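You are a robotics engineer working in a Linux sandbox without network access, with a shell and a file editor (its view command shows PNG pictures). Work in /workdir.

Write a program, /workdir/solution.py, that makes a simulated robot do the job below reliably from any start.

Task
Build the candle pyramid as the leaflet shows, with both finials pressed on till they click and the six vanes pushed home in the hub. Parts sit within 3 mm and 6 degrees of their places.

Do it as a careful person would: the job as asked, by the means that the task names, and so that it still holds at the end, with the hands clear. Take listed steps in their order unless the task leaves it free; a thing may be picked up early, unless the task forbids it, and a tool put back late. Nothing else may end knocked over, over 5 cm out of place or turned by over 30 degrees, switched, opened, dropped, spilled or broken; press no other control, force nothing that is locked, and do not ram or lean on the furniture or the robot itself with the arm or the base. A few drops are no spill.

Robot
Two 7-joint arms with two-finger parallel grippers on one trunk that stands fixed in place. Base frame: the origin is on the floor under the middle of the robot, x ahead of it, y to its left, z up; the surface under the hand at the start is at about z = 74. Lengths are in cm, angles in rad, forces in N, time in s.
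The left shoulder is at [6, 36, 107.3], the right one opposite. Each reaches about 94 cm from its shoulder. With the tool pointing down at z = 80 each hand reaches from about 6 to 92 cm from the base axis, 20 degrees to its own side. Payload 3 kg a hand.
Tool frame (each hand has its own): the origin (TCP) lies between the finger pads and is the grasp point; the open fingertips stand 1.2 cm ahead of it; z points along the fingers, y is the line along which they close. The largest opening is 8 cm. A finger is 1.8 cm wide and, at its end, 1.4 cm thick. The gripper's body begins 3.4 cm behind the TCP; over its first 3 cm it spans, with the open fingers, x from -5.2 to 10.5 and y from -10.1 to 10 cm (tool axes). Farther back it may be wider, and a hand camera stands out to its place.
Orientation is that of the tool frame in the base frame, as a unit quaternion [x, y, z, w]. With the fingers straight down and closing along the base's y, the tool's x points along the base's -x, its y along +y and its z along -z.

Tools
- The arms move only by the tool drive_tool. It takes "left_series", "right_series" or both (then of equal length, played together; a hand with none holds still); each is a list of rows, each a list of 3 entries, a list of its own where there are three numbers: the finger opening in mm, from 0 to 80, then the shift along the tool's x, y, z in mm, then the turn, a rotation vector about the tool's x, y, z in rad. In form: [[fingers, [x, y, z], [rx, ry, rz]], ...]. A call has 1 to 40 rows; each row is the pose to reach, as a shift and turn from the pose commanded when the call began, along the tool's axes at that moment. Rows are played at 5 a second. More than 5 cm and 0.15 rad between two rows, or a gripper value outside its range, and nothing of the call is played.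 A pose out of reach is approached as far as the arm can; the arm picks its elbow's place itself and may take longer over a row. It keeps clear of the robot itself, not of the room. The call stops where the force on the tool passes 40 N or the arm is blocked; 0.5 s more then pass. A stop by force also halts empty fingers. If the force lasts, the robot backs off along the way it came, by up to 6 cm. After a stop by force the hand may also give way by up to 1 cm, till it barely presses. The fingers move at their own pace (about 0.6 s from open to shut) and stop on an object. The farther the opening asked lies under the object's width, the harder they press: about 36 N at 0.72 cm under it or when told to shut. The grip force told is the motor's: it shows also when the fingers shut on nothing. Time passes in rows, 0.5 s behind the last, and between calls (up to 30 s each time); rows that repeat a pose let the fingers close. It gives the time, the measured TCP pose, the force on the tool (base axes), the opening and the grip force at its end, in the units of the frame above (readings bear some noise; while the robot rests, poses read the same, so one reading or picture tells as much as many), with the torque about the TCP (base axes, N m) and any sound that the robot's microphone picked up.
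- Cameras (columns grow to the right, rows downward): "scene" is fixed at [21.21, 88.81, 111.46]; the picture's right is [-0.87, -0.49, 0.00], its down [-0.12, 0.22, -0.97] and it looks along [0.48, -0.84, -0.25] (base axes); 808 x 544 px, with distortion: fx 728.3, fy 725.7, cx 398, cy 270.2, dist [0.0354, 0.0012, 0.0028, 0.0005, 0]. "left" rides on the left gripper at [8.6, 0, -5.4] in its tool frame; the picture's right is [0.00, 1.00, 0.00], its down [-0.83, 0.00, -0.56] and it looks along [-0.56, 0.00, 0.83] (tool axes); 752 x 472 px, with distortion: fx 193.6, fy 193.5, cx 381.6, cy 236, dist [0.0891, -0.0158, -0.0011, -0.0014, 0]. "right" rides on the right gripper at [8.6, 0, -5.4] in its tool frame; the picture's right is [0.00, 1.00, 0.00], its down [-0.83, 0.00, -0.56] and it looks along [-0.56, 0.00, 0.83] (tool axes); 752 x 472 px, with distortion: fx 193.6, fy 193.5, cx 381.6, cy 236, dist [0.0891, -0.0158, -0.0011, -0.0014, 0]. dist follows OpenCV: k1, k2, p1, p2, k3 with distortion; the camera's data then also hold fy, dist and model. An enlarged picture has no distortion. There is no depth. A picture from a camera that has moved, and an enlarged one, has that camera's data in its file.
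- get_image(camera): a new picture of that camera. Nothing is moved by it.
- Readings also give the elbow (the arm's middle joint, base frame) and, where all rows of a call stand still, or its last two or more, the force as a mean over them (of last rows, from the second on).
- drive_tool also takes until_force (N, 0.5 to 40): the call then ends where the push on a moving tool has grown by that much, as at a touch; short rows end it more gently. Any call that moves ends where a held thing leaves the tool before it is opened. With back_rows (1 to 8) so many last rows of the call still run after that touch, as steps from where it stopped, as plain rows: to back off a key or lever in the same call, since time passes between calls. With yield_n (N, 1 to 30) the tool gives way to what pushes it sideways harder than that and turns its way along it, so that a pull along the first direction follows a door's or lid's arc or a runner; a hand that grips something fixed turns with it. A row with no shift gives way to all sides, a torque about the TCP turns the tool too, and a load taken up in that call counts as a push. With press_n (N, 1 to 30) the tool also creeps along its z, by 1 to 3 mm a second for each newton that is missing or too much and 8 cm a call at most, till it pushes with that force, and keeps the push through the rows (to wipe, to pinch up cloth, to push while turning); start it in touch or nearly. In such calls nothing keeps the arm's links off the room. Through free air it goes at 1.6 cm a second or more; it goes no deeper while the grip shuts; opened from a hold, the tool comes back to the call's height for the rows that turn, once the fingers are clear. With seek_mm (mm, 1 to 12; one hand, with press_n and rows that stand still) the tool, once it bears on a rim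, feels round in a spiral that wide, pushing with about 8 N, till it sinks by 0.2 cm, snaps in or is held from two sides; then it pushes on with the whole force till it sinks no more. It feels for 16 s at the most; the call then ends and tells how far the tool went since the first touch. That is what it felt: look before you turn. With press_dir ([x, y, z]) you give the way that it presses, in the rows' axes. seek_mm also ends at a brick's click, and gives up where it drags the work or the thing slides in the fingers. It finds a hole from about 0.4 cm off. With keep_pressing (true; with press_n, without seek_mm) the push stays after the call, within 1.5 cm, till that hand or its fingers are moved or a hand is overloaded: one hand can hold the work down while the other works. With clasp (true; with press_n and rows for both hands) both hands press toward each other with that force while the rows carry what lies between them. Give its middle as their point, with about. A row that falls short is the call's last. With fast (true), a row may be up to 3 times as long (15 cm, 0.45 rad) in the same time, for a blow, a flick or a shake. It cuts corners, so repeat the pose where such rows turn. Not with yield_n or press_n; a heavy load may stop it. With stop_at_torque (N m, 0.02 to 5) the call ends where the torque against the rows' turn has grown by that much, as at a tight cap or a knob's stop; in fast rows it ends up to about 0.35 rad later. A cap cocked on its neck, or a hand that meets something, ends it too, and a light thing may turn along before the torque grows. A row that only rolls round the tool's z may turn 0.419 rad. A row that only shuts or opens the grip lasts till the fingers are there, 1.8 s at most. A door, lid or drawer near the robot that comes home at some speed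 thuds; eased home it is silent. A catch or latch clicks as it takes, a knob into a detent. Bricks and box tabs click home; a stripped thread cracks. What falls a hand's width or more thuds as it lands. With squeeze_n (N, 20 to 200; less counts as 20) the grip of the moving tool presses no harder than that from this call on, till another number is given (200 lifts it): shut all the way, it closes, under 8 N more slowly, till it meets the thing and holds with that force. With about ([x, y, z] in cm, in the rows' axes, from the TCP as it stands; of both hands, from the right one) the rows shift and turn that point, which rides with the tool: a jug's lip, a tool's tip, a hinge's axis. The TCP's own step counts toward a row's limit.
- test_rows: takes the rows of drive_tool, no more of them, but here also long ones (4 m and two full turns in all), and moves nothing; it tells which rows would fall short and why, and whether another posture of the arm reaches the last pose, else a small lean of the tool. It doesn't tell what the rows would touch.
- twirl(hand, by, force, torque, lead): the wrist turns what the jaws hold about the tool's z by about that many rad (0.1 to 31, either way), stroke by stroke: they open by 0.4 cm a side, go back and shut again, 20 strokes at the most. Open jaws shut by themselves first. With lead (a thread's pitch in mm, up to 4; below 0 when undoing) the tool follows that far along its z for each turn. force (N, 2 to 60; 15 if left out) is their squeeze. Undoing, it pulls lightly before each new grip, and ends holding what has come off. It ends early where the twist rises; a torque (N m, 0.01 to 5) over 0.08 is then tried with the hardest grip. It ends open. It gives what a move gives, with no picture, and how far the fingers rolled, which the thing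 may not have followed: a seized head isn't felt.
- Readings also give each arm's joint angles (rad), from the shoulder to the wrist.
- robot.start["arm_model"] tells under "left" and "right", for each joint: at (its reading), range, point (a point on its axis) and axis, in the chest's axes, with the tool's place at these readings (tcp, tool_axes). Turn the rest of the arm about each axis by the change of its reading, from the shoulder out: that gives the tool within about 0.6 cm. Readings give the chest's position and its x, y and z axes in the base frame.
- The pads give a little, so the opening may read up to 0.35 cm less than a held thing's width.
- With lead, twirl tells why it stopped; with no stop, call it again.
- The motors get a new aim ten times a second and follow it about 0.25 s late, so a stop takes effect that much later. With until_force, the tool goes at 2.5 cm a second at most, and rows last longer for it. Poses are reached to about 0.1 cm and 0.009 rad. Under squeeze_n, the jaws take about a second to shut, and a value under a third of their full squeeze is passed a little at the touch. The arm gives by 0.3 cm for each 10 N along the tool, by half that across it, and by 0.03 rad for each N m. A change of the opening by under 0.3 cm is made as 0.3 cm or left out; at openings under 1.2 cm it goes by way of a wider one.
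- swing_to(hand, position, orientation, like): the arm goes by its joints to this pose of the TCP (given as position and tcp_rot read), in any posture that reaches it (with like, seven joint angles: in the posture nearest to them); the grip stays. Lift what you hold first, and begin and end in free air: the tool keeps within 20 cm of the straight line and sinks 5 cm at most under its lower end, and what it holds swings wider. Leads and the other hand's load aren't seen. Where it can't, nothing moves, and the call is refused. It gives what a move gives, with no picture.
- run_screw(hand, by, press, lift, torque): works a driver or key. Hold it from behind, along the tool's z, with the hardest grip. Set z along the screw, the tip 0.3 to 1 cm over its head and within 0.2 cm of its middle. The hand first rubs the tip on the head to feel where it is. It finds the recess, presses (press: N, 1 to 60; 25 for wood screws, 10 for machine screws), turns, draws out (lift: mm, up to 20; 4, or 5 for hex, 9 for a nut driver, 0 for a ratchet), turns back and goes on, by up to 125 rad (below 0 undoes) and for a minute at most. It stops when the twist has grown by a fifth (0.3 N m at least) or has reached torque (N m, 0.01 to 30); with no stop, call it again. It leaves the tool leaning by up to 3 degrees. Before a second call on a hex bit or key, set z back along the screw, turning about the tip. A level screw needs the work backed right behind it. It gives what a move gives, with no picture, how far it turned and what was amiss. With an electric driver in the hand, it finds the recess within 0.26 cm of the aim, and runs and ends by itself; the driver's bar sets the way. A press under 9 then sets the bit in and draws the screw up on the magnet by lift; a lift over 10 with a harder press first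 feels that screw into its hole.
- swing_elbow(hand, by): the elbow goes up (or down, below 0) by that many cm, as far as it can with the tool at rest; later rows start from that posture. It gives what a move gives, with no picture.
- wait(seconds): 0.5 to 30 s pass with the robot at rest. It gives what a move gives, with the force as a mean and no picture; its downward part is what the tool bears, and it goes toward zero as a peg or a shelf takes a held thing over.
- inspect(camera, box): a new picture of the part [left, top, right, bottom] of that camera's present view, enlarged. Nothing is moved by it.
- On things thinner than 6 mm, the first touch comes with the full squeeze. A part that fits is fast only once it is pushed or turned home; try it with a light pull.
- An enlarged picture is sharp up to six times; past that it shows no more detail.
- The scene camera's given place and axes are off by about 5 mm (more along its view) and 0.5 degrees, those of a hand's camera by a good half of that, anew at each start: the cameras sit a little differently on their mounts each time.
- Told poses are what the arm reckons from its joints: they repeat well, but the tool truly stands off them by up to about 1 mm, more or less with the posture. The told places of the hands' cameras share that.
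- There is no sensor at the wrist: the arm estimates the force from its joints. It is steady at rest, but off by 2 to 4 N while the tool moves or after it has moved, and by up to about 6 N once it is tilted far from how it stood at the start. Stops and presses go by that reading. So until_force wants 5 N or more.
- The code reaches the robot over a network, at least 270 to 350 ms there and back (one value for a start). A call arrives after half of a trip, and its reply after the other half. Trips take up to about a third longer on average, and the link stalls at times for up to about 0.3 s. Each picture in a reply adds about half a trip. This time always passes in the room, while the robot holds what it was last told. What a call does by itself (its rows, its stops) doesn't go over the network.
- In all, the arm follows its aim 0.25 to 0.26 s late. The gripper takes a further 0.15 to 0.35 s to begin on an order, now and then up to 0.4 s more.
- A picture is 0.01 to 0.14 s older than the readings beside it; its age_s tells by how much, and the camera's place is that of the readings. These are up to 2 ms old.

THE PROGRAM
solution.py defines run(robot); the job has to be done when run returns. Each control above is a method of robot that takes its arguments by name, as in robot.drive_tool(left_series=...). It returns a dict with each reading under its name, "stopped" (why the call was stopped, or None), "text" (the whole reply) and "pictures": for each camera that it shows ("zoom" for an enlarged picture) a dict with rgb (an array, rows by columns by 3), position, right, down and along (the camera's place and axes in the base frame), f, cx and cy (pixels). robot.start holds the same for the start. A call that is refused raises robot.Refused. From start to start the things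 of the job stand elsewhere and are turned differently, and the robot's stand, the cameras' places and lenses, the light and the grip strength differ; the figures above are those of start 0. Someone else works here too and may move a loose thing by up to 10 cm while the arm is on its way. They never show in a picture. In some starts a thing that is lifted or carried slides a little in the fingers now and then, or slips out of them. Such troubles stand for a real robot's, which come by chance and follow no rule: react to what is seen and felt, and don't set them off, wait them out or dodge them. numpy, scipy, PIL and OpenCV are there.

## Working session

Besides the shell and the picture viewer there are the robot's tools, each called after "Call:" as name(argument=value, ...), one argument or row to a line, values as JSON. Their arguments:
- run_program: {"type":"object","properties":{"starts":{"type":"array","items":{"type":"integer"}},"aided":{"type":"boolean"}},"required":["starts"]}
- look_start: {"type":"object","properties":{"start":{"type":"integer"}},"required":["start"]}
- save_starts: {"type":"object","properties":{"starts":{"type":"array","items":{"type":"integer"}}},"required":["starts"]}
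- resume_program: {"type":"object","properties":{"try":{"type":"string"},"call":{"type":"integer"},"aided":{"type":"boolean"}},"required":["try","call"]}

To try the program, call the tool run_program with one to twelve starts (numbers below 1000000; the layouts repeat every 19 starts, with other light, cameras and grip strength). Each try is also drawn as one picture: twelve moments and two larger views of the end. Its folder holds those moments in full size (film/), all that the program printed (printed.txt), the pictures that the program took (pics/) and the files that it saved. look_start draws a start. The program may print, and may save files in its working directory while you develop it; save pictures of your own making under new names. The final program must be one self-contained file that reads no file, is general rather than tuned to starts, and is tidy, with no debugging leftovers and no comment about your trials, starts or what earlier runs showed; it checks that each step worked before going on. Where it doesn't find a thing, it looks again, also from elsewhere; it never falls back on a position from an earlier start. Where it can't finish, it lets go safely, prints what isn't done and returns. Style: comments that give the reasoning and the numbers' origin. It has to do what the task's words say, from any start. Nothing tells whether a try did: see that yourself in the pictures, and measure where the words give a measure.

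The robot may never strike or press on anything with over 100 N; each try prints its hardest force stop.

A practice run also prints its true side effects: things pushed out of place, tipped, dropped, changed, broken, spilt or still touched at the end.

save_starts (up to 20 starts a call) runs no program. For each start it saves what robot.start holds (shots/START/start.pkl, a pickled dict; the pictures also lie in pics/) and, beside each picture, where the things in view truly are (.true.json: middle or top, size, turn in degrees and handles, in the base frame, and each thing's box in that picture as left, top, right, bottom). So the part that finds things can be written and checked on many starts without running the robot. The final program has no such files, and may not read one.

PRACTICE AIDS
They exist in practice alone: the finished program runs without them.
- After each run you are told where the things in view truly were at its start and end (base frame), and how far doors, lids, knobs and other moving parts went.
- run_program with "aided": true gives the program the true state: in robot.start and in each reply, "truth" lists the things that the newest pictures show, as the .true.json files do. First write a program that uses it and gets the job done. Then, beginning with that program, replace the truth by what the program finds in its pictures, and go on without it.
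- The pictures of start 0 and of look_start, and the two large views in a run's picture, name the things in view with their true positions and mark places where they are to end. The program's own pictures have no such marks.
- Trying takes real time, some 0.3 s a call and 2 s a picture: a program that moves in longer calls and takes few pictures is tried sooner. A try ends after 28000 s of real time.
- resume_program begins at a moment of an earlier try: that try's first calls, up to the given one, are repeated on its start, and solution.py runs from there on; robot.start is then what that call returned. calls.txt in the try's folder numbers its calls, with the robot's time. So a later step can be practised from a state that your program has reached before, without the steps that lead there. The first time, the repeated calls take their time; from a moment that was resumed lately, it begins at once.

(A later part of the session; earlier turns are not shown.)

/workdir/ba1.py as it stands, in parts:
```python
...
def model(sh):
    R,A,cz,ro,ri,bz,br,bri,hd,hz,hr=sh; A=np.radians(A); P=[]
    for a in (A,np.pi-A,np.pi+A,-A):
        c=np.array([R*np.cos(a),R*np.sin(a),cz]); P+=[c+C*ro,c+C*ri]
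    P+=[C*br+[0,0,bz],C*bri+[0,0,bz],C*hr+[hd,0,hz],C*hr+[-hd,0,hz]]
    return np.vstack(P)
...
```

View /workdir/tmp/m.png

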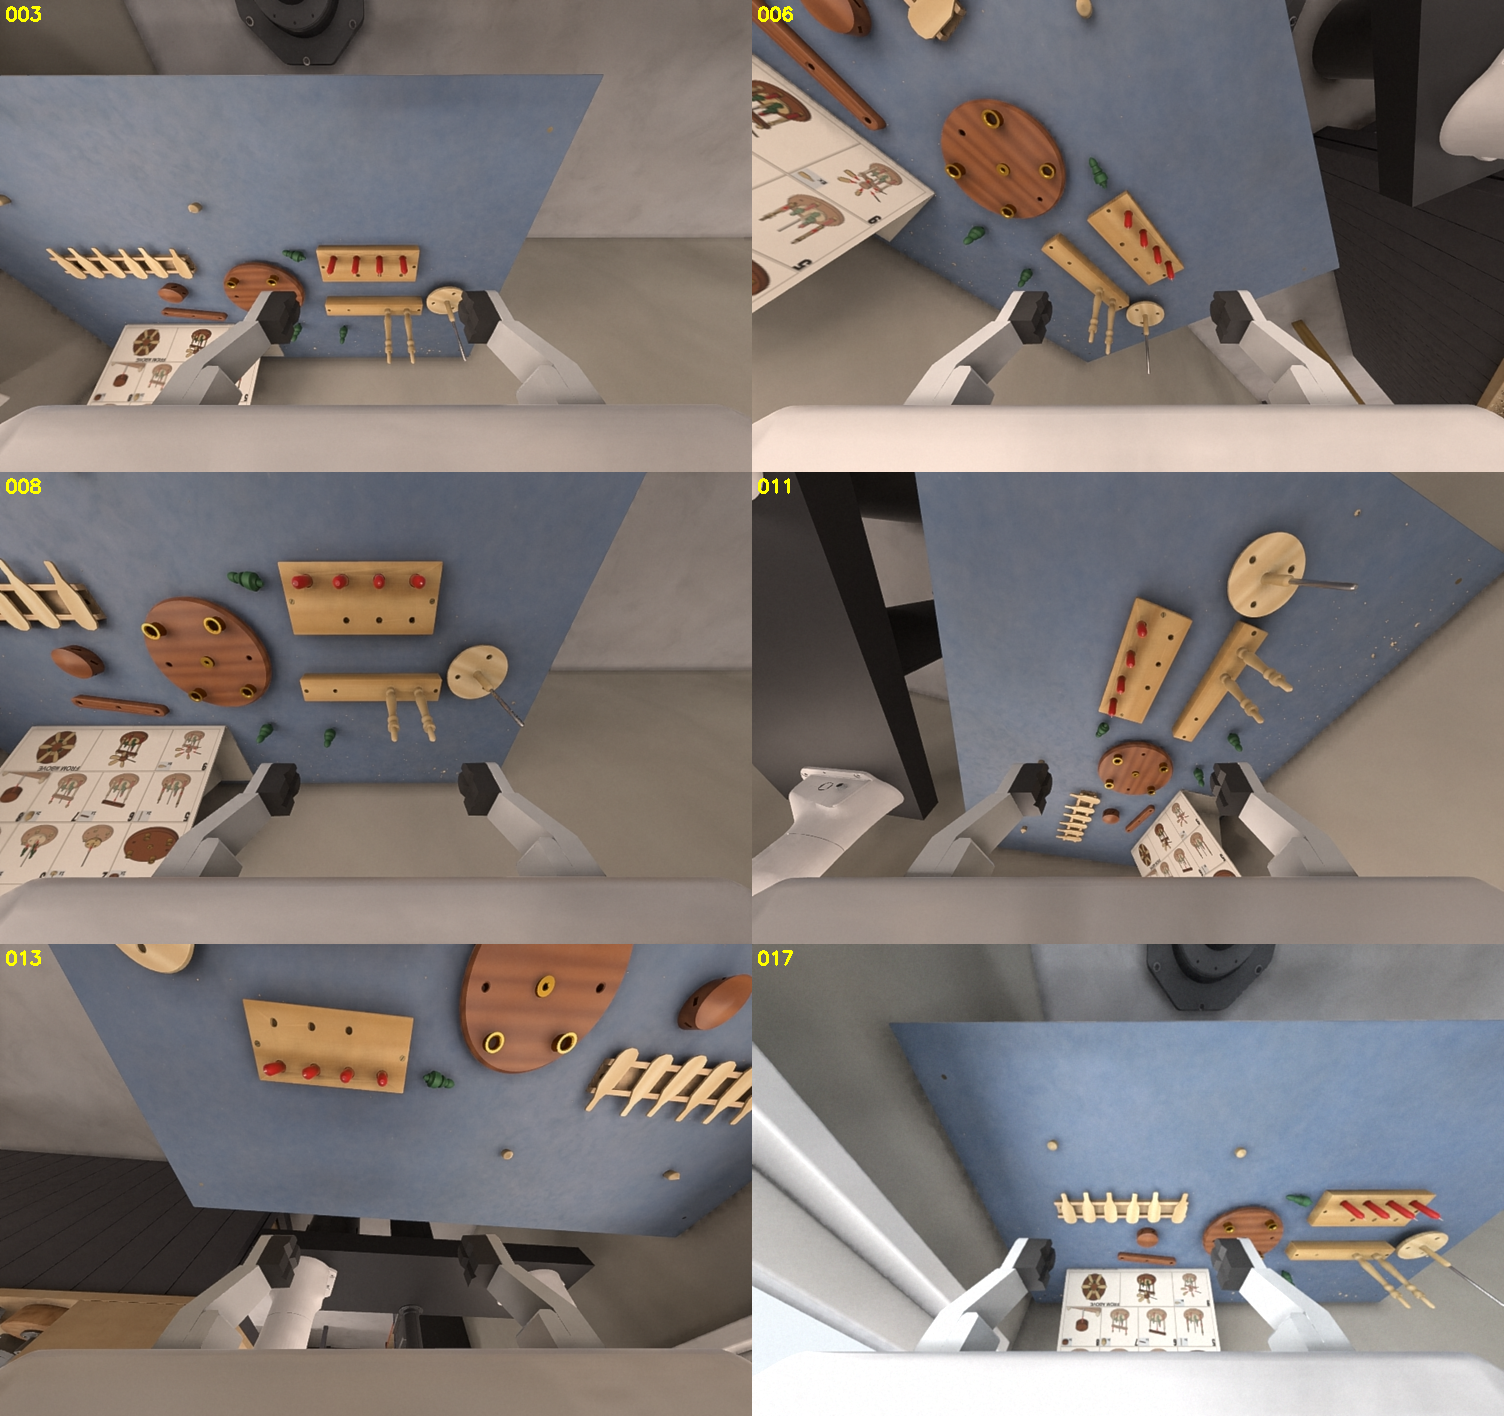

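View /workdir/tmp/m2.png

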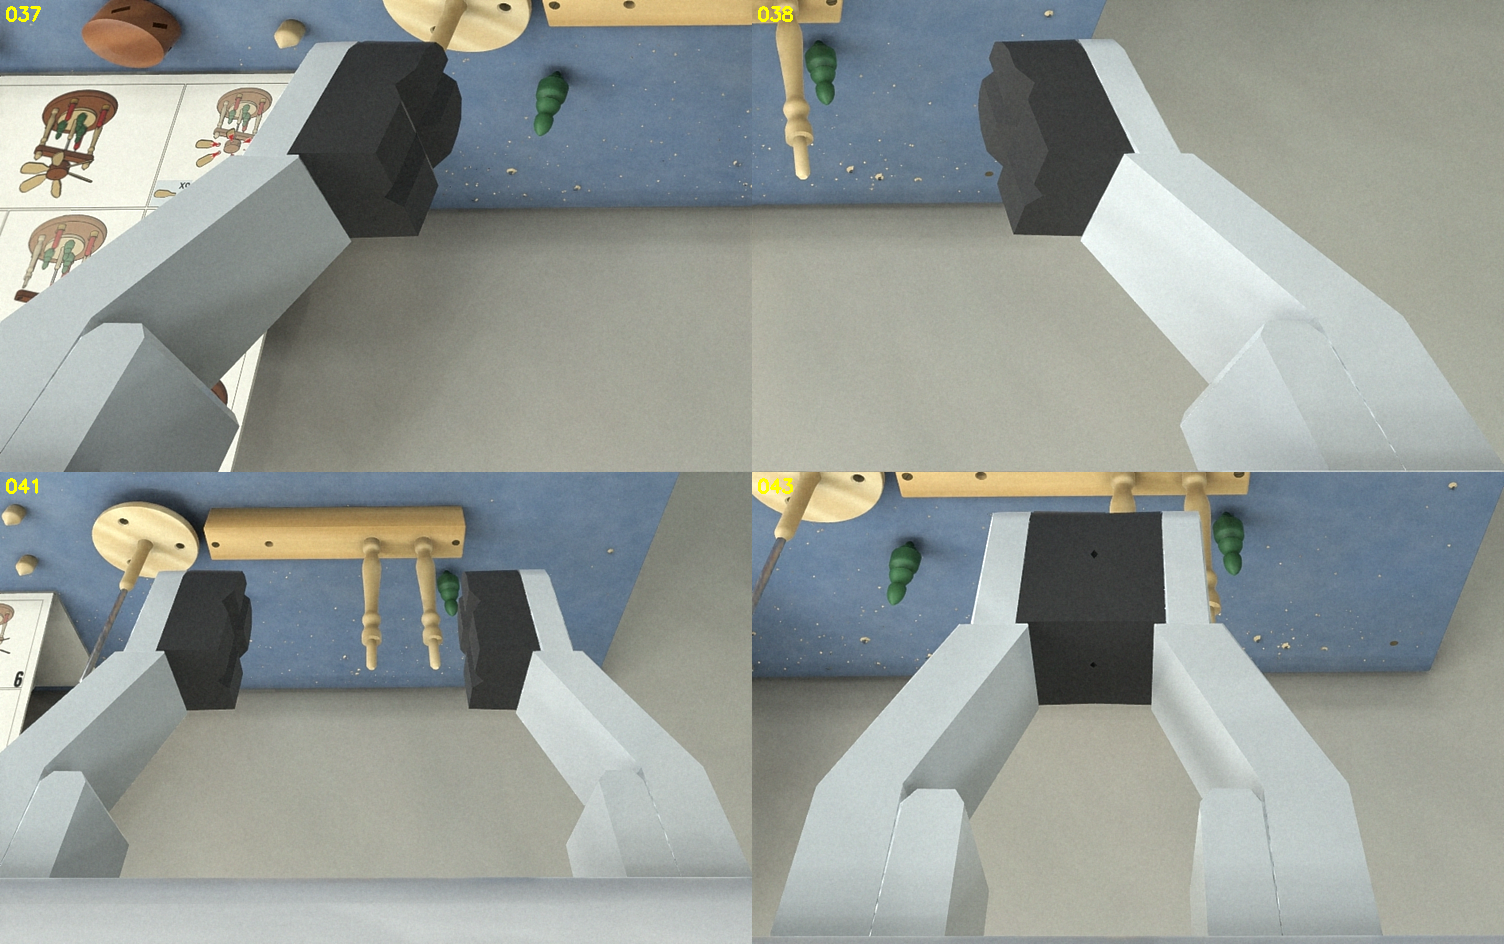

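```bash
mkdir -p /workdir/src && cd /workdir && cat > src/a_core.py <<'EOF'
"""Builds the candle pyramid in the order of its leaflet.

Every part has a measured model. Wide pictures from both hands show roughly where the parts lie;
before each grasp and each insertion the models are fitted to the edges in an enlarged picture.
Grasps are chosen so that the hand reaches, and is clear, both where the part lies and where it goes.
Lengths are in cm, forces in N, angles in degrees unless a name or comment says otherwise.
"""
import itertools

import cv2
import numpy as np
from scipy import ndimage
from scipy.spatial import cKDTree
from scipy.spatial.transform import Rotation

TABLE = 74.0  # height of the table top, as the task gives it
HANDS = ("left", "right")
OTHER = {"left": "right", "right": "left"}
SIDE = {"left": 1, "right": -1}
X, Y, Z = np.eye(3)


class Trouble(Exception):
    """A step did not go as it should; the text says what was seen or felt."""


# ---------------------------------------------------------------- poses (4 x 4 matrices)

def norm(v):
    return np.linalg.norm(v, axis=-1)


def unit(v):
    v = np.asarray(v, float)
    return v / np.maximum(norm(v), 1e-12)[..., None]


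def frame(place=(0, 0, 0), axes=np.eye(3)):
    pose = np.eye(4)
    pose[:3, :3], pose[:3, 3] = axes, place
    return pose


def shift(x=0.0, y=0.0, z=0.0):
    return frame((x, y, z))


def turn(axis, degrees):
    return frame(axes=Rotation.from_rotvec(unit(axis) * np.radians(degrees)).as_matrix())


def inverse(pose):
    return frame(-pose[:3, :3].T @ pose[:3, 3], pose[:3, :3].T)


def apply(pose, points):
    return np.asarray(points, float) @ pose[:3, :3].T + pose[:3, 3]


def motion(six):
    """The pose made of a shift and a rotation vector (rad)."""
    return frame(six[:3], Rotation.from_rotvec(six[3:]).as_matrix())


def difference(start, end):
    """Shift and rotation vector (rad) from one pose to another, in the first one's axes."""
    step = inverse(start) @ end
    return np.r_[step[:3, 3], Rotation.from_matrix(step[:3, :3]).as_rotvec()]


def angle(a, b):
    return np.degrees(np.arccos(np.clip(unit(a) @ unit(b), -1, 1)))


def bearing(v):
    return np.degrees(np.arctan2(v[1], v[0]))


def swing(a, b):
    """The least turn that takes direction a to direction b."""
    axis = np.cross(a, b)
    if norm(axis) < 1e-9:
        axis = np.cross(a, X if abs(unit(a)[0]) < 0.9 else Y)
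    return turn(axis, angle(a, b))


def about(point, pose):
    """The same turn, made about a point."""
    return frame(point) @ pose @ frame(-np.asarray(point, float))


DOWN = turn(Y, 180)  # fingers straight down, closing along y, the camera on the robot's side
EOF
cat > src/b_shape.py <<'EOF'


# ---------------------------------------------------------------- models of the things

def thinned(points, cell):
    """Indices that keep one point in each cell of a grid."""
    return np.sort(np.unique(np.floor(points / cell).astype(int), axis=0, return_index=True)[1])


class Solid:
    """A piece given by (station, half-width) along its z: round, or flat if it has a thickness."""

    def __init__(self, outline, place=np.eye(4), thickness=None):
        self.stations, self.widths = np.array(outline, float).T
        self.place, self.thickness = place, thickness
        if thickness:
            ring = np.array([(1, 1), (-1, 1), (-1, -1), (1, -1)])
            scale = np.c_[self.widths, np.full(len(outline), thickness / 2)]
        else:
            around = np.linspace(0, 2 * np.pi, 48, endpoint=False)
            ring, scale = np.c_[np.cos(around), np.sin(around)], np.c_[self.widths, self.widths]
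        scale = np.vstack([(0, 0), scale, (0, 0)])  # the empty first and last ring close the ends
        height = np.r_[self.stations[0], self.stations, self.stations[-1]]
        rings = np.dstack([scale[:, None] * ring, np.repeat(height[:, None], len(ring), 1)])
        self.low, self.high = rings.min((0, 1)), rings.max((0, 1))
        self.rings = apply(place, rings)
        beside = np.roll(self.rings, -1, 1)
        self.normals = unit(np.cross(beside[1:] - self.rings[:-1], self.rings[1:] - beside[:-1]))

    def edges(self):
        """Ends of all the mesh's edges, with the normals of the two faces that meet in each."""
        rings, normals = self.rings, self.normals
        across = rings[1:-1], np.roll(rings, -1, 1)[1:-1], normals[:-1], normals[1:]
        along = rings[1:-2], rings[2:-1], np.roll(normals, 1, 1)[1:-1], normals[1:-1]
        return [np.vstack([a.reshape(-1, 3), b.reshape(-1, 3)]) for a, b in zip(across, along)]

    def skin(self, spacing):
        """Points all over the surface, and their normals."""
        points, normals = [], []
        for first, second, normal in zip(self.rings[:-1], self.rings[1:], self.normals):
            length = norm(second - first).max()
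            for ring in np.linspace(first, second, int(length / spacing) + 2):
                side = np.roll(ring, -1, 0) - ring
                for share in np.linspace(0, 1, int(norm(side).max() / spacing) + 1, endpoint=False):
                    points.append(ring + share * side)
                    normals.append(normal)
        return np.vstack(points), np.vstack(normals)

    def holds(self, points, margin=0.0):
        """Which points (in the piece's own axes) lie inside it, grown by the margin."""
        x, y, z = np.moveaxis(points, -1, 0)
        inside = (z > self.stations[0] - margin) & (z < self.stations[-1] + margin)
        width = np.interp(z, self.stations, self.widths) + margin
        if self.thickness:
            return inside & (abs(x) < width) & (abs(y) < self.thickness / 2 + margin)
        return inside & (np.hypot(x, y) < width)

    def hides(self, points, eye):
        """Which points the piece hides from the eye (both in the model's axes)."""
        back = inverse(self.place)
        points, ray = apply(back, points), apply(back, eye) - apply(back, points)
        ray[ray == 0] = 1e-9
        a, b = (self.low - points) / ray, (self.high - points) / ray
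        enter, leave = np.minimum(a, b).max(1).clip(0), np.maximum(a, b).min(1).clip(None, 1)
        hidden = enter < leave
        steps = np.linspace(enter[hidden], leave[hidden], 40, axis=1)[..., None]
        hidden[hidden] = self.holds(points[hidden, None] + steps * ray[hidden, None], -0.03).any(1)
        return hidden


def slab(outline, bottom, top, y=0.0):
    """A flat piece that lies along x."""
    return Solid(outline, frame((0, y, (bottom + top) / 2), np.c_[Y, Z, X]), top - bottom)


def block(length, width, height, x=0.0):
    return slab([(x - length / 2, width / 2), (x + length / 2, width / 2)], 0, height)


def circle(x, y, z, radius):
    """The rim of a hole that opens upward, as (corners, normal)."""
    around = np.linspace(0, 2 * np.pi, 25)
    return np.c_[x + radius * np.cos(around), y + radius * np.sin(around), np.full(25, z)], Z


class Model:
    """Solids and marks (lines on their faces) of one kind of thing."""

    def __init__(self, name, colour, solids, marks=(), spacing=0.1):
        self.name, self.colour, self.solids = name, colour, solids
        edges = [solid.edges() for solid in solids]
        edges += [[line[:-1], line[1:]] + [np.tile(normal, (len(line) - 1, 1))] * 2
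                  for line, normal in marks]
        start, end, left, right = (np.vstack(column) for column in zip(*edges))
        mark = np.arange(len(start)) >= sum(len(e[0]) for e in edges[:len(solids)])
        counts = np.ceil(norm(end - start) / spacing).astype(int)
        edge = np.repeat(np.arange(len(start)), counts)
        share = np.concatenate([(np.arange(n) + 0.5) / n for n in counts if n])
        self.points = start[edge] + share[:, None] * (end - start)[edge]
        self.tangents, self.mark = unit(end - start)[edge], mark[edge]
        self.left, self.right = left[edge], right[edge]
        # Faces that meet at over 45 degrees differ enough in shade to show a line between them.
        self.crease = (self.left * self.right).sum(1) < 0.7
        if solids:
            skin, normals = (np.vstack(c) for c in zip(*(s.skin(2 * spacing) for s in solids)))
            keep = thinned(skin, 3 * spacing)
            self.skin, self.normals = skin[keep], normals[keep]
            self.middle = (skin.min(0) + skin.max(0)) / 2
            self.radius = norm(skin - self.middle).max()

    def holds(self, points, margin=0.0):
        return np.any([s.holds(apply(inverse(s.place), points), margin) for s in self.solids], 0)

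    def lines(self, eye):
        """Indices of the edge points that can show from the eye, and which of them are outline."""
        sight = eye - self.points
        left, right = (self.left * sight).sum(1) > 0, (self.right * sight).sum(1) > 0
        steep = (self.left * unit(sight)).sum(1) > 0.2
        shown = np.flatnonzero((left != right) | left & self.crease | self.mark & steep)
        return shown, (left != right)[shown]


class Thing:
    """A model at a pose in the base frame."""

    def __init__(self, model, pose):
        self.model, self.pose = model, pose
        self.seat = None  # the thing it has been fitted to

    @property
    def middle(self):
        return apply(self.pose, self.model.middle)

    @property
    def skin(self):
        return apply(self.pose, self.model.skin)

    def hides(self, points, eye):
        ray = unit(points - eye)
        offset = self.middle - eye
        hidden = norm(np.cross(ray, offset)) < self.model.radius
        if hidden.any():
            back = inverse(self.pose)
            local = apply(back, points[hidden])
            hidden[hidden] = np.any([s.hides(local, apply(back, eye)) for s in self.model.solids], 0)
        return hidden

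EOF
cat > src/c_parts.py <<'EOF'

CUPS = [(7.4 * np.cos(a), 7.4 * np.sin(a)) for a in np.radians([50, 130, 230, 310])]
BASE = Model("base", "brown",
             [Solid([(0, 9.5), (2.2, 9.5), (2.4, 9.3)]), Solid([(2.4, 0.952), (2.9, 0.952)])]
             + [Solid([(2.4, 1.154), (3.8, 1.154)], shift(x, y)) for x, y in CUPS],
             [circle(x, y, 3.8, 0.87) for x, y in CUPS] + [circle(0, 0, 2.9, 0.41)]
             + [circle(x, 0, 2.27, 0.41) for x in (-7, 7)], spacing=0.2)
EOF
python3 - <<'EOF'
import time
t=time.time()
exec(open('/workdir/src/a_core.py').read()+open('/workdir/src/b_shape.py').read()+open('/workdir/src/c_parts.py').read())
print(time.time()-t,len(BASE.points),len(BASE.skin),BASE.solids[0].normals[:,0])
print(block(4,2,1).normals.round(1)[1])
EOF
python3 -c "
import pickle
L=pickle.load(open('/workdir/runs/007_start3/log.pkl','rb'))
for i,(n,k,r) in enumerate(L[:5]): print(i,n,k,{a:b for a,b in r.items() if a not in ('text',) and not a.startswith('right')})
print(L[1][2]['text'])
"; head -8 runs/007_start3/calls.txt
```

```text
0.5783889293670654 3864 2060 [[ 0.          0.         -1.        ]
 [ 0.99785892  0.06540313  0.        ]
 [ 0.70634858  0.04629653  0.70634858]
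 [ 0.          0.          1.        ]]
[[-0.  0.  1.]
 [ 0. -1.  0.]
 [ 0.  0. -1.]
 [-0.  1.  0.]]
0 swing_to {'hand': 'right', 'position': [42.0, -30.0, 108.0], 'orientation': [0.0, 1.0, 0.0, 0.0], 'like': [0.006499542823002435, -0.5855348337325211, 0.14498608179496458, 2.606824554757909, 0.08895314779258726, 1.1170177140824458, 0.08851464435146461]} {'stopped': None, 'time': 1.8, 'left_position': [56.46, 23.69, 107.69], 'left_tcp_rot': [0.0, 1.0, -0.001, 0.0], 'left_ft_force': [-1.0, -0.4, -0.1], 'left_ft_torque': [-0.2, 0.05, 0.0], 'left_finger_gap': 7.99, 'left_finger_force': 0.0, 'left_joint angles': [0.157, -0.087, 0.08, 2.157, 0.009, 1.072, 0.232], 'left_elbow': [11.31, 34.49, 139.48], 'chest position': [0.0, 0.0, 107.3], 'chest axes': [[1.0, -0.0002, 0.0], [0.0002, 1.0, 0.0], [0.0, 0.0, 1.0]], 'truth': [{'name': 'candle pyramid base', 'centre': [51.7, -0.5, 75.9], 'size': [19.0, 19.0, 3.8], 'yaw': -133.0, 'tilt': 0, 'foot_top_z': [74.0, 77.8]}, {'name': 'pyramid turntable', 'centre': [73.4, 8.0, 82.3], 'size': [10.0, 10.0, 16.7], 'yaw': 54.0, 'tilt': 0, 'foot_top_z': [74.0, 90.7]}, {'name': 'little green tree', 'centre': [48.9, 37.9, 76.8], 'size': [2.4, 2.4, 5.6], 'yaw': -50.0, 'tilt': 0, 'foot_top_z': [74.0, 79.6]}, {'name': 'little green tree', 'centre': [84.4, 12.5, 76.8], 'size': [2.4, 2.4, 5.6], 'yaw': -140.0, 'tilt': 0, 'foot_top_z': [74.0, 79.6]}, {'name': 'little green tree', 'centre': [81.1, 38.1, 76.8], 'size': [2.4, 2.4, 5.6], 'yaw': -103.0, 'tilt': 0, 'foot_top_z': [74.0, 79.6]}, {'name': 'red candle', 'centre': [56.4, 33.0, 77.7], 'size': [1.4, 1.4, 5.8], 'yaw': -90.0, 'tilt': 0, 'foot_top_z': [74.8, 80.6]}, {'name': 'red candle', 'centre': [56.4, 28.0, 77.7], 'size': [1.4, 1.4, 5.8], 'yaw': -90.0, 'tilt': 0, 'foot_top_z': [74.8, 80.6]}, {'name':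 'red candle', 'centre': [56.4, 23.0, 77.7], 'size': [1.4, 1.4, 5.8], 'yaw': -90.0, 'tilt': 0, 'foot_top_z': [74.8, 80.6]}, {'name': 'red candle', 'centre': [56.4, 18.0, 77.7], 'size': [1.4, 1.4, 5.8], 'yaw': -90.0, 'tilt': 0, 'foot_top_z': [74.8, 80.6]}, {'name': 'pale pyramid post', 'centre': [73.5, 30.0, 82.5], 'size': [1.8, 1.8, 14.1], 'yaw': -90.0, 'tilt': 0, 'foot_top_z': [75.5, 89.6]}, {'name': 'pale pyramid post', 'centre': [73.5, 35.0, 82.5], 'size': [1.8, 1.8, 14.1], 'yaw': -90.0, 'tilt': 0, 'foot_top_z': [75.5, 89.6]}, {'name': 'pyramid crossbar', 'centre': [72.7, -29.5, 74.7], 'size': [16.6, 2.2, 1.4], 'yaw': 169.0, 'tilt': 0, 'foot_top_z': [74.0, 75.4]}, {'name': 'fan hub', 'centre': [77.9, -17.7, 75.2], 'size': [5.3, 5.4, 2.4], 'yaw': -70.0, 'tilt': 0, 'foot_top_z': [74.0, 76.4]}, {'name': 'fan vane', 'centre': [58.3, -18.0, 75.4], 'size': [9.0, 2.9, 0.3], 'yaw': 0.0, 'tilt': 0, 'foot_top_z': [75.2, 75.5]}, {'name': 'fan vane', 'centre': [58.3, -23.0, 75.4], 'size': [9.0, 2.9, 0.3], 'yaw': 0.0, 'tilt': 0, 'foot_top_z': [75.2, 75.5]}, {'name': 'fan vane', 'centre': [58.3, -28.0, 75.4], 'size': [9.0, 2.9, 0.3], 'yaw': 0.0, 'tilt': 0, 'foot_top_z': [75.2, 75.5]}], 'pictures': {}}
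1 swing_to {'hand': 'left', 'position': [40.0, 28.0, 105.0], 'orientation': [0.0, 1.0, 0.0, 0.0], 'like': [0.008281590767229645, -0.6178358321082148, 0.21407428052786248, 2.7031086855875723, 0.1423630095149617, 1.0498592121575716, 0.1124602510460253]} {'stopped': None, 'time': 3.7, 'left_position': [39.99, 28.04, 105.04], 'left_tcp_rot': [-0.001, 1.0, 0.0, -0.001], 'left_ft_force': [0.3, -0.2, 0.3], 'left_ft_torque': [-0.01, -0.01, -0.07], 'left_finger_gap': 7.99, 'left_finger_force': 0.1, 'left_joint angles': [0.017, -0.616, 0.204, 2.702, 0.136, 1.052, 0.119], 'left_elbow': [-5.7, 34.5, 137.81], 'chest position': [0.0, 0.0, 107.3], 'chest axes': [[1.0, 0.0001, -0.0001], [-0.0001, 1.0, 0.0], [0.0001, 0.0, 1.0]], 'truth': [{'name': 'candle pyramid base', 'centre': [51.7, -0.5, 75.9], 'size': [19.0, 19.0, 3.8], 'yaw': -133.0, 'tilt': 0, 'foot_top_z': [74.0, 77.8]}, {'name': 'pyramid turntable', 'centre': [73.4, 8.0, 82.3], 'size': [10.0, 10.0, 16.7], 'yaw': 54.0, 'tilt': 0, 'foot_top_z': [74.0, 90.7]}, {'name': 'little green tree', 'centre': [48.9, 37.9, 76.8], 'size': [2.4, 2.4, 5.6], 'yaw': -50.0, 'tilt': 0, 'foot_top_z': [74.0, 79.6]}, {'name': 'little green tree', 'centre': [84.4, 12.5, 76.8], 'size': [2.4, 2.4, 5.6], 'yaw': -140.0, 'tilt': 0, 'foot_top_z': [74.0, 79.6]}, {'name': 'little green tree', 'centre': [81.1, 38.1, 76.8], 'size': [2.4, 2.4, 5.6], 'yaw': -103.0, 'tilt': 0, 'foot_top_z': [74.0, 79.6]}, {'name': 'red candle', 'centre': [56.4, 33.0, 77.7], 'size': [1.4, 1.4, 5.8], 'yaw': -90.0, 'tilt': 0, 'foot_top_z': [74.8, 80.6]}, {'name': 'red candle', 'centre': [56.4, 28.0, 77.7], 'size': [1.4, 1.4, 5.8], 'yaw': -90.0, 'tilt': 0, 'foot_top_z': [74.8, 80.6]}, {'name': 'red candle', 'centre': [56.4, 23.0, 77.7], 'size': [1.4, 1.4, 5.8], 'yaw': -90.0, 'tilt': 0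, 'foot_top_z': [74.8, 80.6]}, {'name': 'red candle', 'centre': [56.4, 18.0, 77.7], 'size': [1.4, 1.4, 5.8], 'yaw': -90.0, 'tilt': 0, 'foot_top_z': [74.8, 80.6]}, {'name': 'pale pyramid post', 'centre': [73.5, 30.0, 82.5], 'size': [1.8, 1.8, 14.1], 'yaw': -90.0, 'tilt': 0, 'foot_top_z': [75.5, 89.6]}, {'name': 'pale pyramid post', 'centre': [73.5, 35.0, 82.5], 'size': [1.8, 1.8, 14.1], 'yaw': -90.0, 'tilt': 0, 'foot_top_z': [75.5, 89.6]}, {'name': 'pyramid crossbar', 'centre': [72.7, -29.5, 74.7], 'size': [16.6, 2.2, 1.4], 'yaw': 169.0, 'tilt': 0, 'foot_top_z': [74.0, 75.4]}, {'name': 'fan hub', 'centre': [77.9, -17.7, 75.2], 'size': [5.3, 5.4, 2.4], 'yaw': -70.0, 'tilt': 0, 'foot_top_z': [74.0, 76.4]}, {'name': 'fan vane', 'centre': [58.3, -18.0, 75.4], 'size': [9.0, 2.9, 0.3], 'yaw': 0.0, 'tilt': 0, 'foot_top_z': [75.2, 75.5]}, {'name': 'fan vane', 'centre': [58.3, -23.0, 75.4], 'size': [9.0, 2.9, 0.3], 'yaw': 0.0, 'tilt': 0, 'foot_top_z': [75.2, 75.5]}, {'name': 'fan vane', 'centre': [58.3, -28.0, 75.4], 'size': [9.0, 2.9, 0.3], 'yaw': 0.0, 'tilt': 0, 'foot_top_z': [75.2, 75.5]}], 'pictures': {}}
2 inspect {'camera': 'left', 'box': [0, 0, 752, 472]} {'stopped': None, '1.08 times; it has an f, cx and cy of its own': '', 'truth': [{'name': 'candle pyramid base', 'centre': [51.7, -0.5, 75.9], 'size': [19.0, 19.0, 3.8], 'yaw': -133.0, 'tilt': 0, 'foot_top_z': [74.0, 77.8]}, {'name': 'pyramid turntable', 'centre': [73.4, 8.0, 82.3], 'size': [10.0, 10.0, 16.7], 'yaw': 54.0, 'tilt': 0, 'foot_top_z': [74.0, 90.7]}, {'name': 'little green tree', 'centre': [48.9, 37.9, 76.8], 'size': [2.4, 2.4, 5.6], 'yaw': -50.0, 'tilt': 0, 'foot_top_z': [74.0, 79.6]}, {'name': 'little green tree', 'centre': [84.4, 12.5, 76.8], 'size': [2.4, 2.4, 5.6], 'yaw': -140.0, 'tilt': 0, 'foot_top_z': [74.0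, 79.6]}, {'name': 'little green tree', 'centre': [81.1, 38.1, 76.8], 'size': [2.4, 2.4, 5.6], 'yaw': -103.0, 'tilt': 0, 'foot_top_z': [74.0, 79.6]}, {'name': 'red candle', 'centre': [56.4, 33.0, 77.7], 'size': [1.4, 1.4, 5.8], 'yaw': -90.0, 'tilt': 0, 'foot_top_z': [74.8, 80.6]}, {'name': 'red candle', 'centre': [56.4, 28.0, 77.7], 'size': [1.4, 1.4, 5.8], 'yaw': -90.0, 'tilt': 0, 'foot_top_z': [74.8, 80.6]}, {'name': 'red candle', 'centre': [56.4, 23.0, 77.7], 'size': [1.4, 1.4, 5.8], 'yaw': -90.0, 'tilt': 0, 'foot_top_z': [74.8, 80.6]}, {'name': 'red candle', 'centre': [56.4, 18.0, 77.7], 'size': [1.4, 1.4, 5.8], 'yaw': -90.0, 'tilt': 0, 'foot_top_z': [74.8, 80.6]}, {'name': 'pale pyramid post', 'centre': [73.5, 30.0, 82.5], 'size': [1.8, 1.8, 14.1], 'yaw': -90.0, 'tilt': 0, 'foot_top_z': [75.5, 89.6]}, {'name': 'pale pyramid post', 'centre': [73.5, 35.0, 82.5], 'size': [1.8, 1.8, 14.1], 'yaw': -90.0, 'tilt': 0, 'foot_top_z': [75.5, 89.6]}, {'name': 'pyramid crossbar', 'centre': [72.7, -29.5, 74.7], 'size': [16.6, 2.2, 1.4], 'yaw': 169.0, 'tilt': 0, 'foot_top_z': [74.0, 75.4]}, {'name': 'fan hub', 'centre': [77.9, -17.7, 75.2], 'size': [5.3, 5.4, 2.4], 'yaw': -70.0, 'tilt': 0, 'foot_top_z': [74.0, 76.4]}, {'name': 'fan vane', 'centre': [58.3, -18.0, 75.4], 'size': [9.0, 2.9, 0.3], 'yaw': 0.0, 'tilt': 0, 'foot_top_z': [75.2, 75.5]}, {'name': 'fan vane', 'centre': [58.3, -23.0, 75.4], 'size': [9.0, 2.9, 0.3], 'yaw': 0.0, 'tilt': 0, 'foot_top_z': [75.2, 75.5]}, {'name': 'fan vane', 'centre': [58.3, -28.0, 75.4], 'size': [9.0, 2.9, 0.3], 'yaw': 0.0, 'tilt': 0, 'foot_top_z': [75.2, 75.5]}], 'pictures': {'zoom': {'position': array([ 31.34,  27.99, 110.46]), 'right': array([-0.001 ,  1.    ,  0.0013]), 'down': array([8.296e-01, 2.000e-04, 5.584e-01]), 'along': array([ 0.5584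,  0.0017, -0.8296]), 'f': 208.2, 'cx': 379.7, 'cy': 233.5, 'age_s': 0.036}}}
3 inspect {'camera': 'left', 'box': [167, 178, 315, 271]} {'stopped': None, '5.15 times; it has an f, cx and cy of its own': '', 'truth': [{'name': 'candle pyramid base', 'centre': [51.7, -0.5, 75.9], 'size': [19.0, 19.0, 3.8], 'yaw': -133.0, 'tilt': 0, 'foot_top_z': [74.0, 77.8]}, {'name': 'pyramid turntable', 'centre': [73.4, 8.0, 82.3], 'size': [10.0, 10.0, 16.7], 'yaw': 54.0, 'tilt': 0, 'foot_top_z': [74.0, 90.7]}, {'name': 'little green tree', 'centre': [48.9, 37.9, 76.8], 'size': [2.4, 2.4, 5.6], 'yaw': -50.0, 'tilt': 0, 'foot_top_z': [74.0, 79.6]}, {'name': 'little green tree', 'centre': [84.4, 12.5, 76.8], 'size': [2.4, 2.4, 5.6], 'yaw': -140.0, 'tilt': 0, 'foot_top_z': [74.0, 79.6]}, {'name': 'little green tree', 'centre': [81.1, 38.1, 76.8], 'size': [2.4, 2.4, 5.6], 'yaw': -103.0, 'tilt': 0, 'foot_top_z': [74.0, 79.6]}, {'name': 'red candle', 'centre': [56.4, 33.0, 77.7], 'size': [1.4, 1.4, 5.8], 'yaw': -90.0, 'tilt': 0, 'foot_top_z': [74.8, 80.6]}, {'name': 'red candle', 'centre': [56.4, 28.0, 77.7], 'size': [1.4, 1.4, 5.8], 'yaw': -90.0, 'tilt': 0, 'foot_top_z': [74.8, 80.6]}, {'name': 'red candle', 'centre': [56.4, 23.0, 77.7], 'size': [1.4, 1.4, 5.8], 'yaw': -90.0, 'tilt': 0, 'foot_top_z': [74.8, 80.6]}, {'name': 'red candle', 'centre': [56.4, 18.0, 77.7], 'size': [1.4, 1.4, 5.8], 'yaw': -90.0, 'tilt': 0, 'foot_top_z': [74.8, 80.6]}, {'name': 'pale pyramid post', 'centre': [73.5, 30.0, 82.5], 'size': [1.8, 1.8, 14.1], 'yaw': -90.0, 'tilt': 0, 'foot_top_z': [75.5, 89.6]}, {'name': 'pale pyramid post', 'centre': [73.5, 35.0, 82.5], 'size': [1.8, 1.8, 14.1], 'yaw': -90.0, 'tilt': 0, 'foot_top_z': [75.5, 89.6]}, {'name': 'pyramid crossbar', 'centre': [72.7, -29.5, 74.7], 'size': [16.6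, 2.2, 1.4], 'yaw': 169.0, 'tilt': 0, 'foot_top_z': [74.0, 75.4]}, {'name': 'fan hub', 'centre': [77.9, -17.7, 75.2], 'size': [5.3, 5.4, 2.4], 'yaw': -70.0, 'tilt': 0, 'foot_top_z': [74.0, 76.4]}, {'name': 'fan vane', 'centre': [58.3, -18.0, 75.4], 'size': [9.0, 2.9, 0.3], 'yaw': 0.0, 'tilt': 0, 'foot_top_z': [75.2, 75.5]}, {'name': 'fan vane', 'centre': [58.3, -23.0, 75.4], 'size': [9.0, 2.9, 0.3], 'yaw': 0.0, 'tilt': 0, 'foot_top_z': [75.2, 75.5]}, {'name': 'fan vane', 'centre': [58.3, -28.0, 75.4], 'size': [9.0, 2.9, 0.3], 'yaw': 0.0, 'tilt': 0, 'foot_top_z': [75.2, 75.5]}], 'pictures': {'zoom': {'position': array([ 31.35,  27.98, 110.47]), 'right': array([-8.0e-04,  1.0e+00,  1.4e-03]), 'down': array([ 0.8297, -0.    ,  0.5583]), 'along': array([ 0.5583,  0.0016, -0.8297]), 'f': 997.4, 'cx': 1055.3, 'cy': 293.2, 'age_s': 0.039}}}
4 swing_to {'hand': 'left', 'position': [55.0, 10.0, 105.0], 'orientation': [-0.4617486132350339, 0.8870108331782217, 0.0, 0.0], 'like': [0.3286064828231659, 0.04190268890616438, 0.1609508618049302, 2.073867938038091, -0.007847880890894552, 1.026376626461369, 1.4534142259414229]} {'stopped': None, 'time': 7.4, 'left_position': [55.0, 9.98, 105.0], 'left_tcp_rot': [-0.462, 0.887, 0.002, 0.002], 'left_ft_force': [-0.1, 0.9, 0.1], 'left_ft_torque': [-0.14, 0.18, 0.06], 'left_finger_gap': 7.99, 'left_finger_force': 0.0, 'left_joint angles': [0.281, 0.044, 0.211, 2.073, -0.017, 1.028, 1.461], 'left_elbow': [14.6, 31.71, 138.5], 'chest position': [-0.01, 0.0, 107.3], 'chest axes': [[1.0, -0.0001, 0.0001], [0.0001, 1.0, 0.0], [-0.0001, 0.0, 1.0]], 'truth': [{'name': 'candle pyramid base', 'centre': [51.7, -0.5, 75.9], 'size': [19.0, 19.0, 3.8], 'yaw': -133.0, 'tilt': 0, 'foot_top_z': [74.0, 77.8]}, {'name': 'pyramid turntable', 'centre': [73.4, 8.0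, 82.3], 'size': [10.0, 10.0, 16.7], 'yaw': 54.0, 'tilt': 0, 'foot_top_z': [74.0, 90.7]}, {'name': 'little green tree', 'centre': [48.9, 37.9, 76.8], 'size': [2.4, 2.4, 5.6], 'yaw': -50.0, 'tilt': 0, 'foot_top_z': [74.0, 79.6]}, {'name': 'little green tree', 'centre': [84.4, 12.5, 76.8], 'size': [2.4, 2.4, 5.6], 'yaw': -140.0, 'tilt': 0, 'foot_top_z': [74.0, 79.6]}, {'name': 'little green tree', 'centre': [81.1, 38.1, 76.8], 'size': [2.4, 2.4, 5.6], 'yaw': -103.0, 'tilt': 0, 'foot_top_z': [74.0, 79.6]}, {'name': 'red candle', 'centre': [56.4, 33.0, 77.7], 'size': [1.4, 1.4, 5.8], 'yaw': -90.0, 'tilt': 0, 'foot_top_z': [74.8, 80.6]}, {'name': 'red candle', 'centre': [56.4, 28.0, 77.7], 'size': [1.4, 1.4, 5.8], 'yaw': -90.0, 'tilt': 0, 'foot_top_z': [74.8, 80.6]}, {'name': 'red candle', 'centre': [56.4, 23.0, 77.7], 'size': [1.4, 1.4, 5.8], 'yaw': -90.0, 'tilt': 0, 'foot_top_z': [74.8, 80.6]}, {'name': 'red candle', 'centre': [56.4, 18.0, 77.7], 'size': [1.4, 1.4, 5.8], 'yaw': -90.0, 'tilt': 0, 'foot_top_z': [74.8, 80.6]}, {'name': 'pale pyramid post', 'centre': [73.5, 30.0, 82.5], 'size': [1.8, 1.8, 14.1], 'yaw': -90.0, 'tilt': 0, 'foot_top_z': [75.5, 89.6]}, {'name': 'pale pyramid post', 'centre': [73.5, 35.0, 82.5], 'size': [1.8, 1.8, 14.1], 'yaw': -90.0, 'tilt': 0, 'foot_top_z': [75.5, 89.6]}, {'name': 'pyramid crossbar', 'centre': [72.7, -29.5, 74.7], 'size': [16.6, 2.2, 1.4], 'yaw': 169.0, 'tilt': 0, 'foot_top_z': [74.0, 75.4]}, {'name': 'fan hub', 'centre': [77.9, -17.7, 75.2], 'size': [5.3, 5.4, 2.4], 'yaw': -70.0, 'tilt': 0, 'foot_top_z': [74.0, 76.4]}, {'name': 'fan vane', 'centre': [58.3, -18.0, 75.4], 'size': [9.0, 2.9, 0.3], 'yaw': 0.0, 'tilt': 0, 'foot_top_z': [75.2, 75.5]}, {'name': 'fan vane', 'centre': [58.3, -23.0, 75.4], 'size': [9.0, 2.9, 0.3], 'yaw': 0.0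, 'tilt': 0, 'foot_top_z': [75.2, 75.5]}, {'name': 'fan vane', 'centre': [58.3, -28.0, 75.4], 'size': [9.0, 2.9, 0.3], 'yaw': 0.0, 'tilt': 0, 'foot_top_z': [75.2, 75.5]}], 'pictures': {}}
time: 3.7
left_position: [39.99, 28.04, 105.04]
left_tcp_rot: [-0.001, 1.0, 0.0, -0.001]
left_ft_force: [0.3, -0.2, 0.3]
left_ft_torque: [-0.01, -0.01, -0.07]
left_finger_gap: 7.99
left_finger_force: 0.1
left_joint angles: [0.017, -0.616, 0.204, 2.702, 0.136, 1.052, 0.119]
left_elbow: [-5.7, 34.5, 137.81]
right_position: [42.0, -29.95, 108.01]
right_tcp_rot: [0.0, 1.0, -0.001, 0.0]
right_ft_force: [-0.2, -0.2, 0.7]
right_ft_torque: [0.08, -0.18, 0.01]
right_finger_gap: 7.99
right_finger_force: 0.0
right_joint angles: [0.016, -0.585, 0.138, 2.608, 0.084, 1.117, 0.094]
right_elbow: [-4.7, -35.0, 138.21]
chest position: [0.0, 0.0, 107.3]
chest axes: [[1.0, 0.0001, -0.0001], [-0.0001, 1.0, 0.0], [0.0001, 0.0, 1.0]]
1 1.8 s swing_to
2 3.7 s swing_to
3 4.0 s inspect
4 4.4 s inspect
5 7.4 s swing_to
6 7.7 s inspect
7 8.2 s inspect
8 11.1 s swing_to
```

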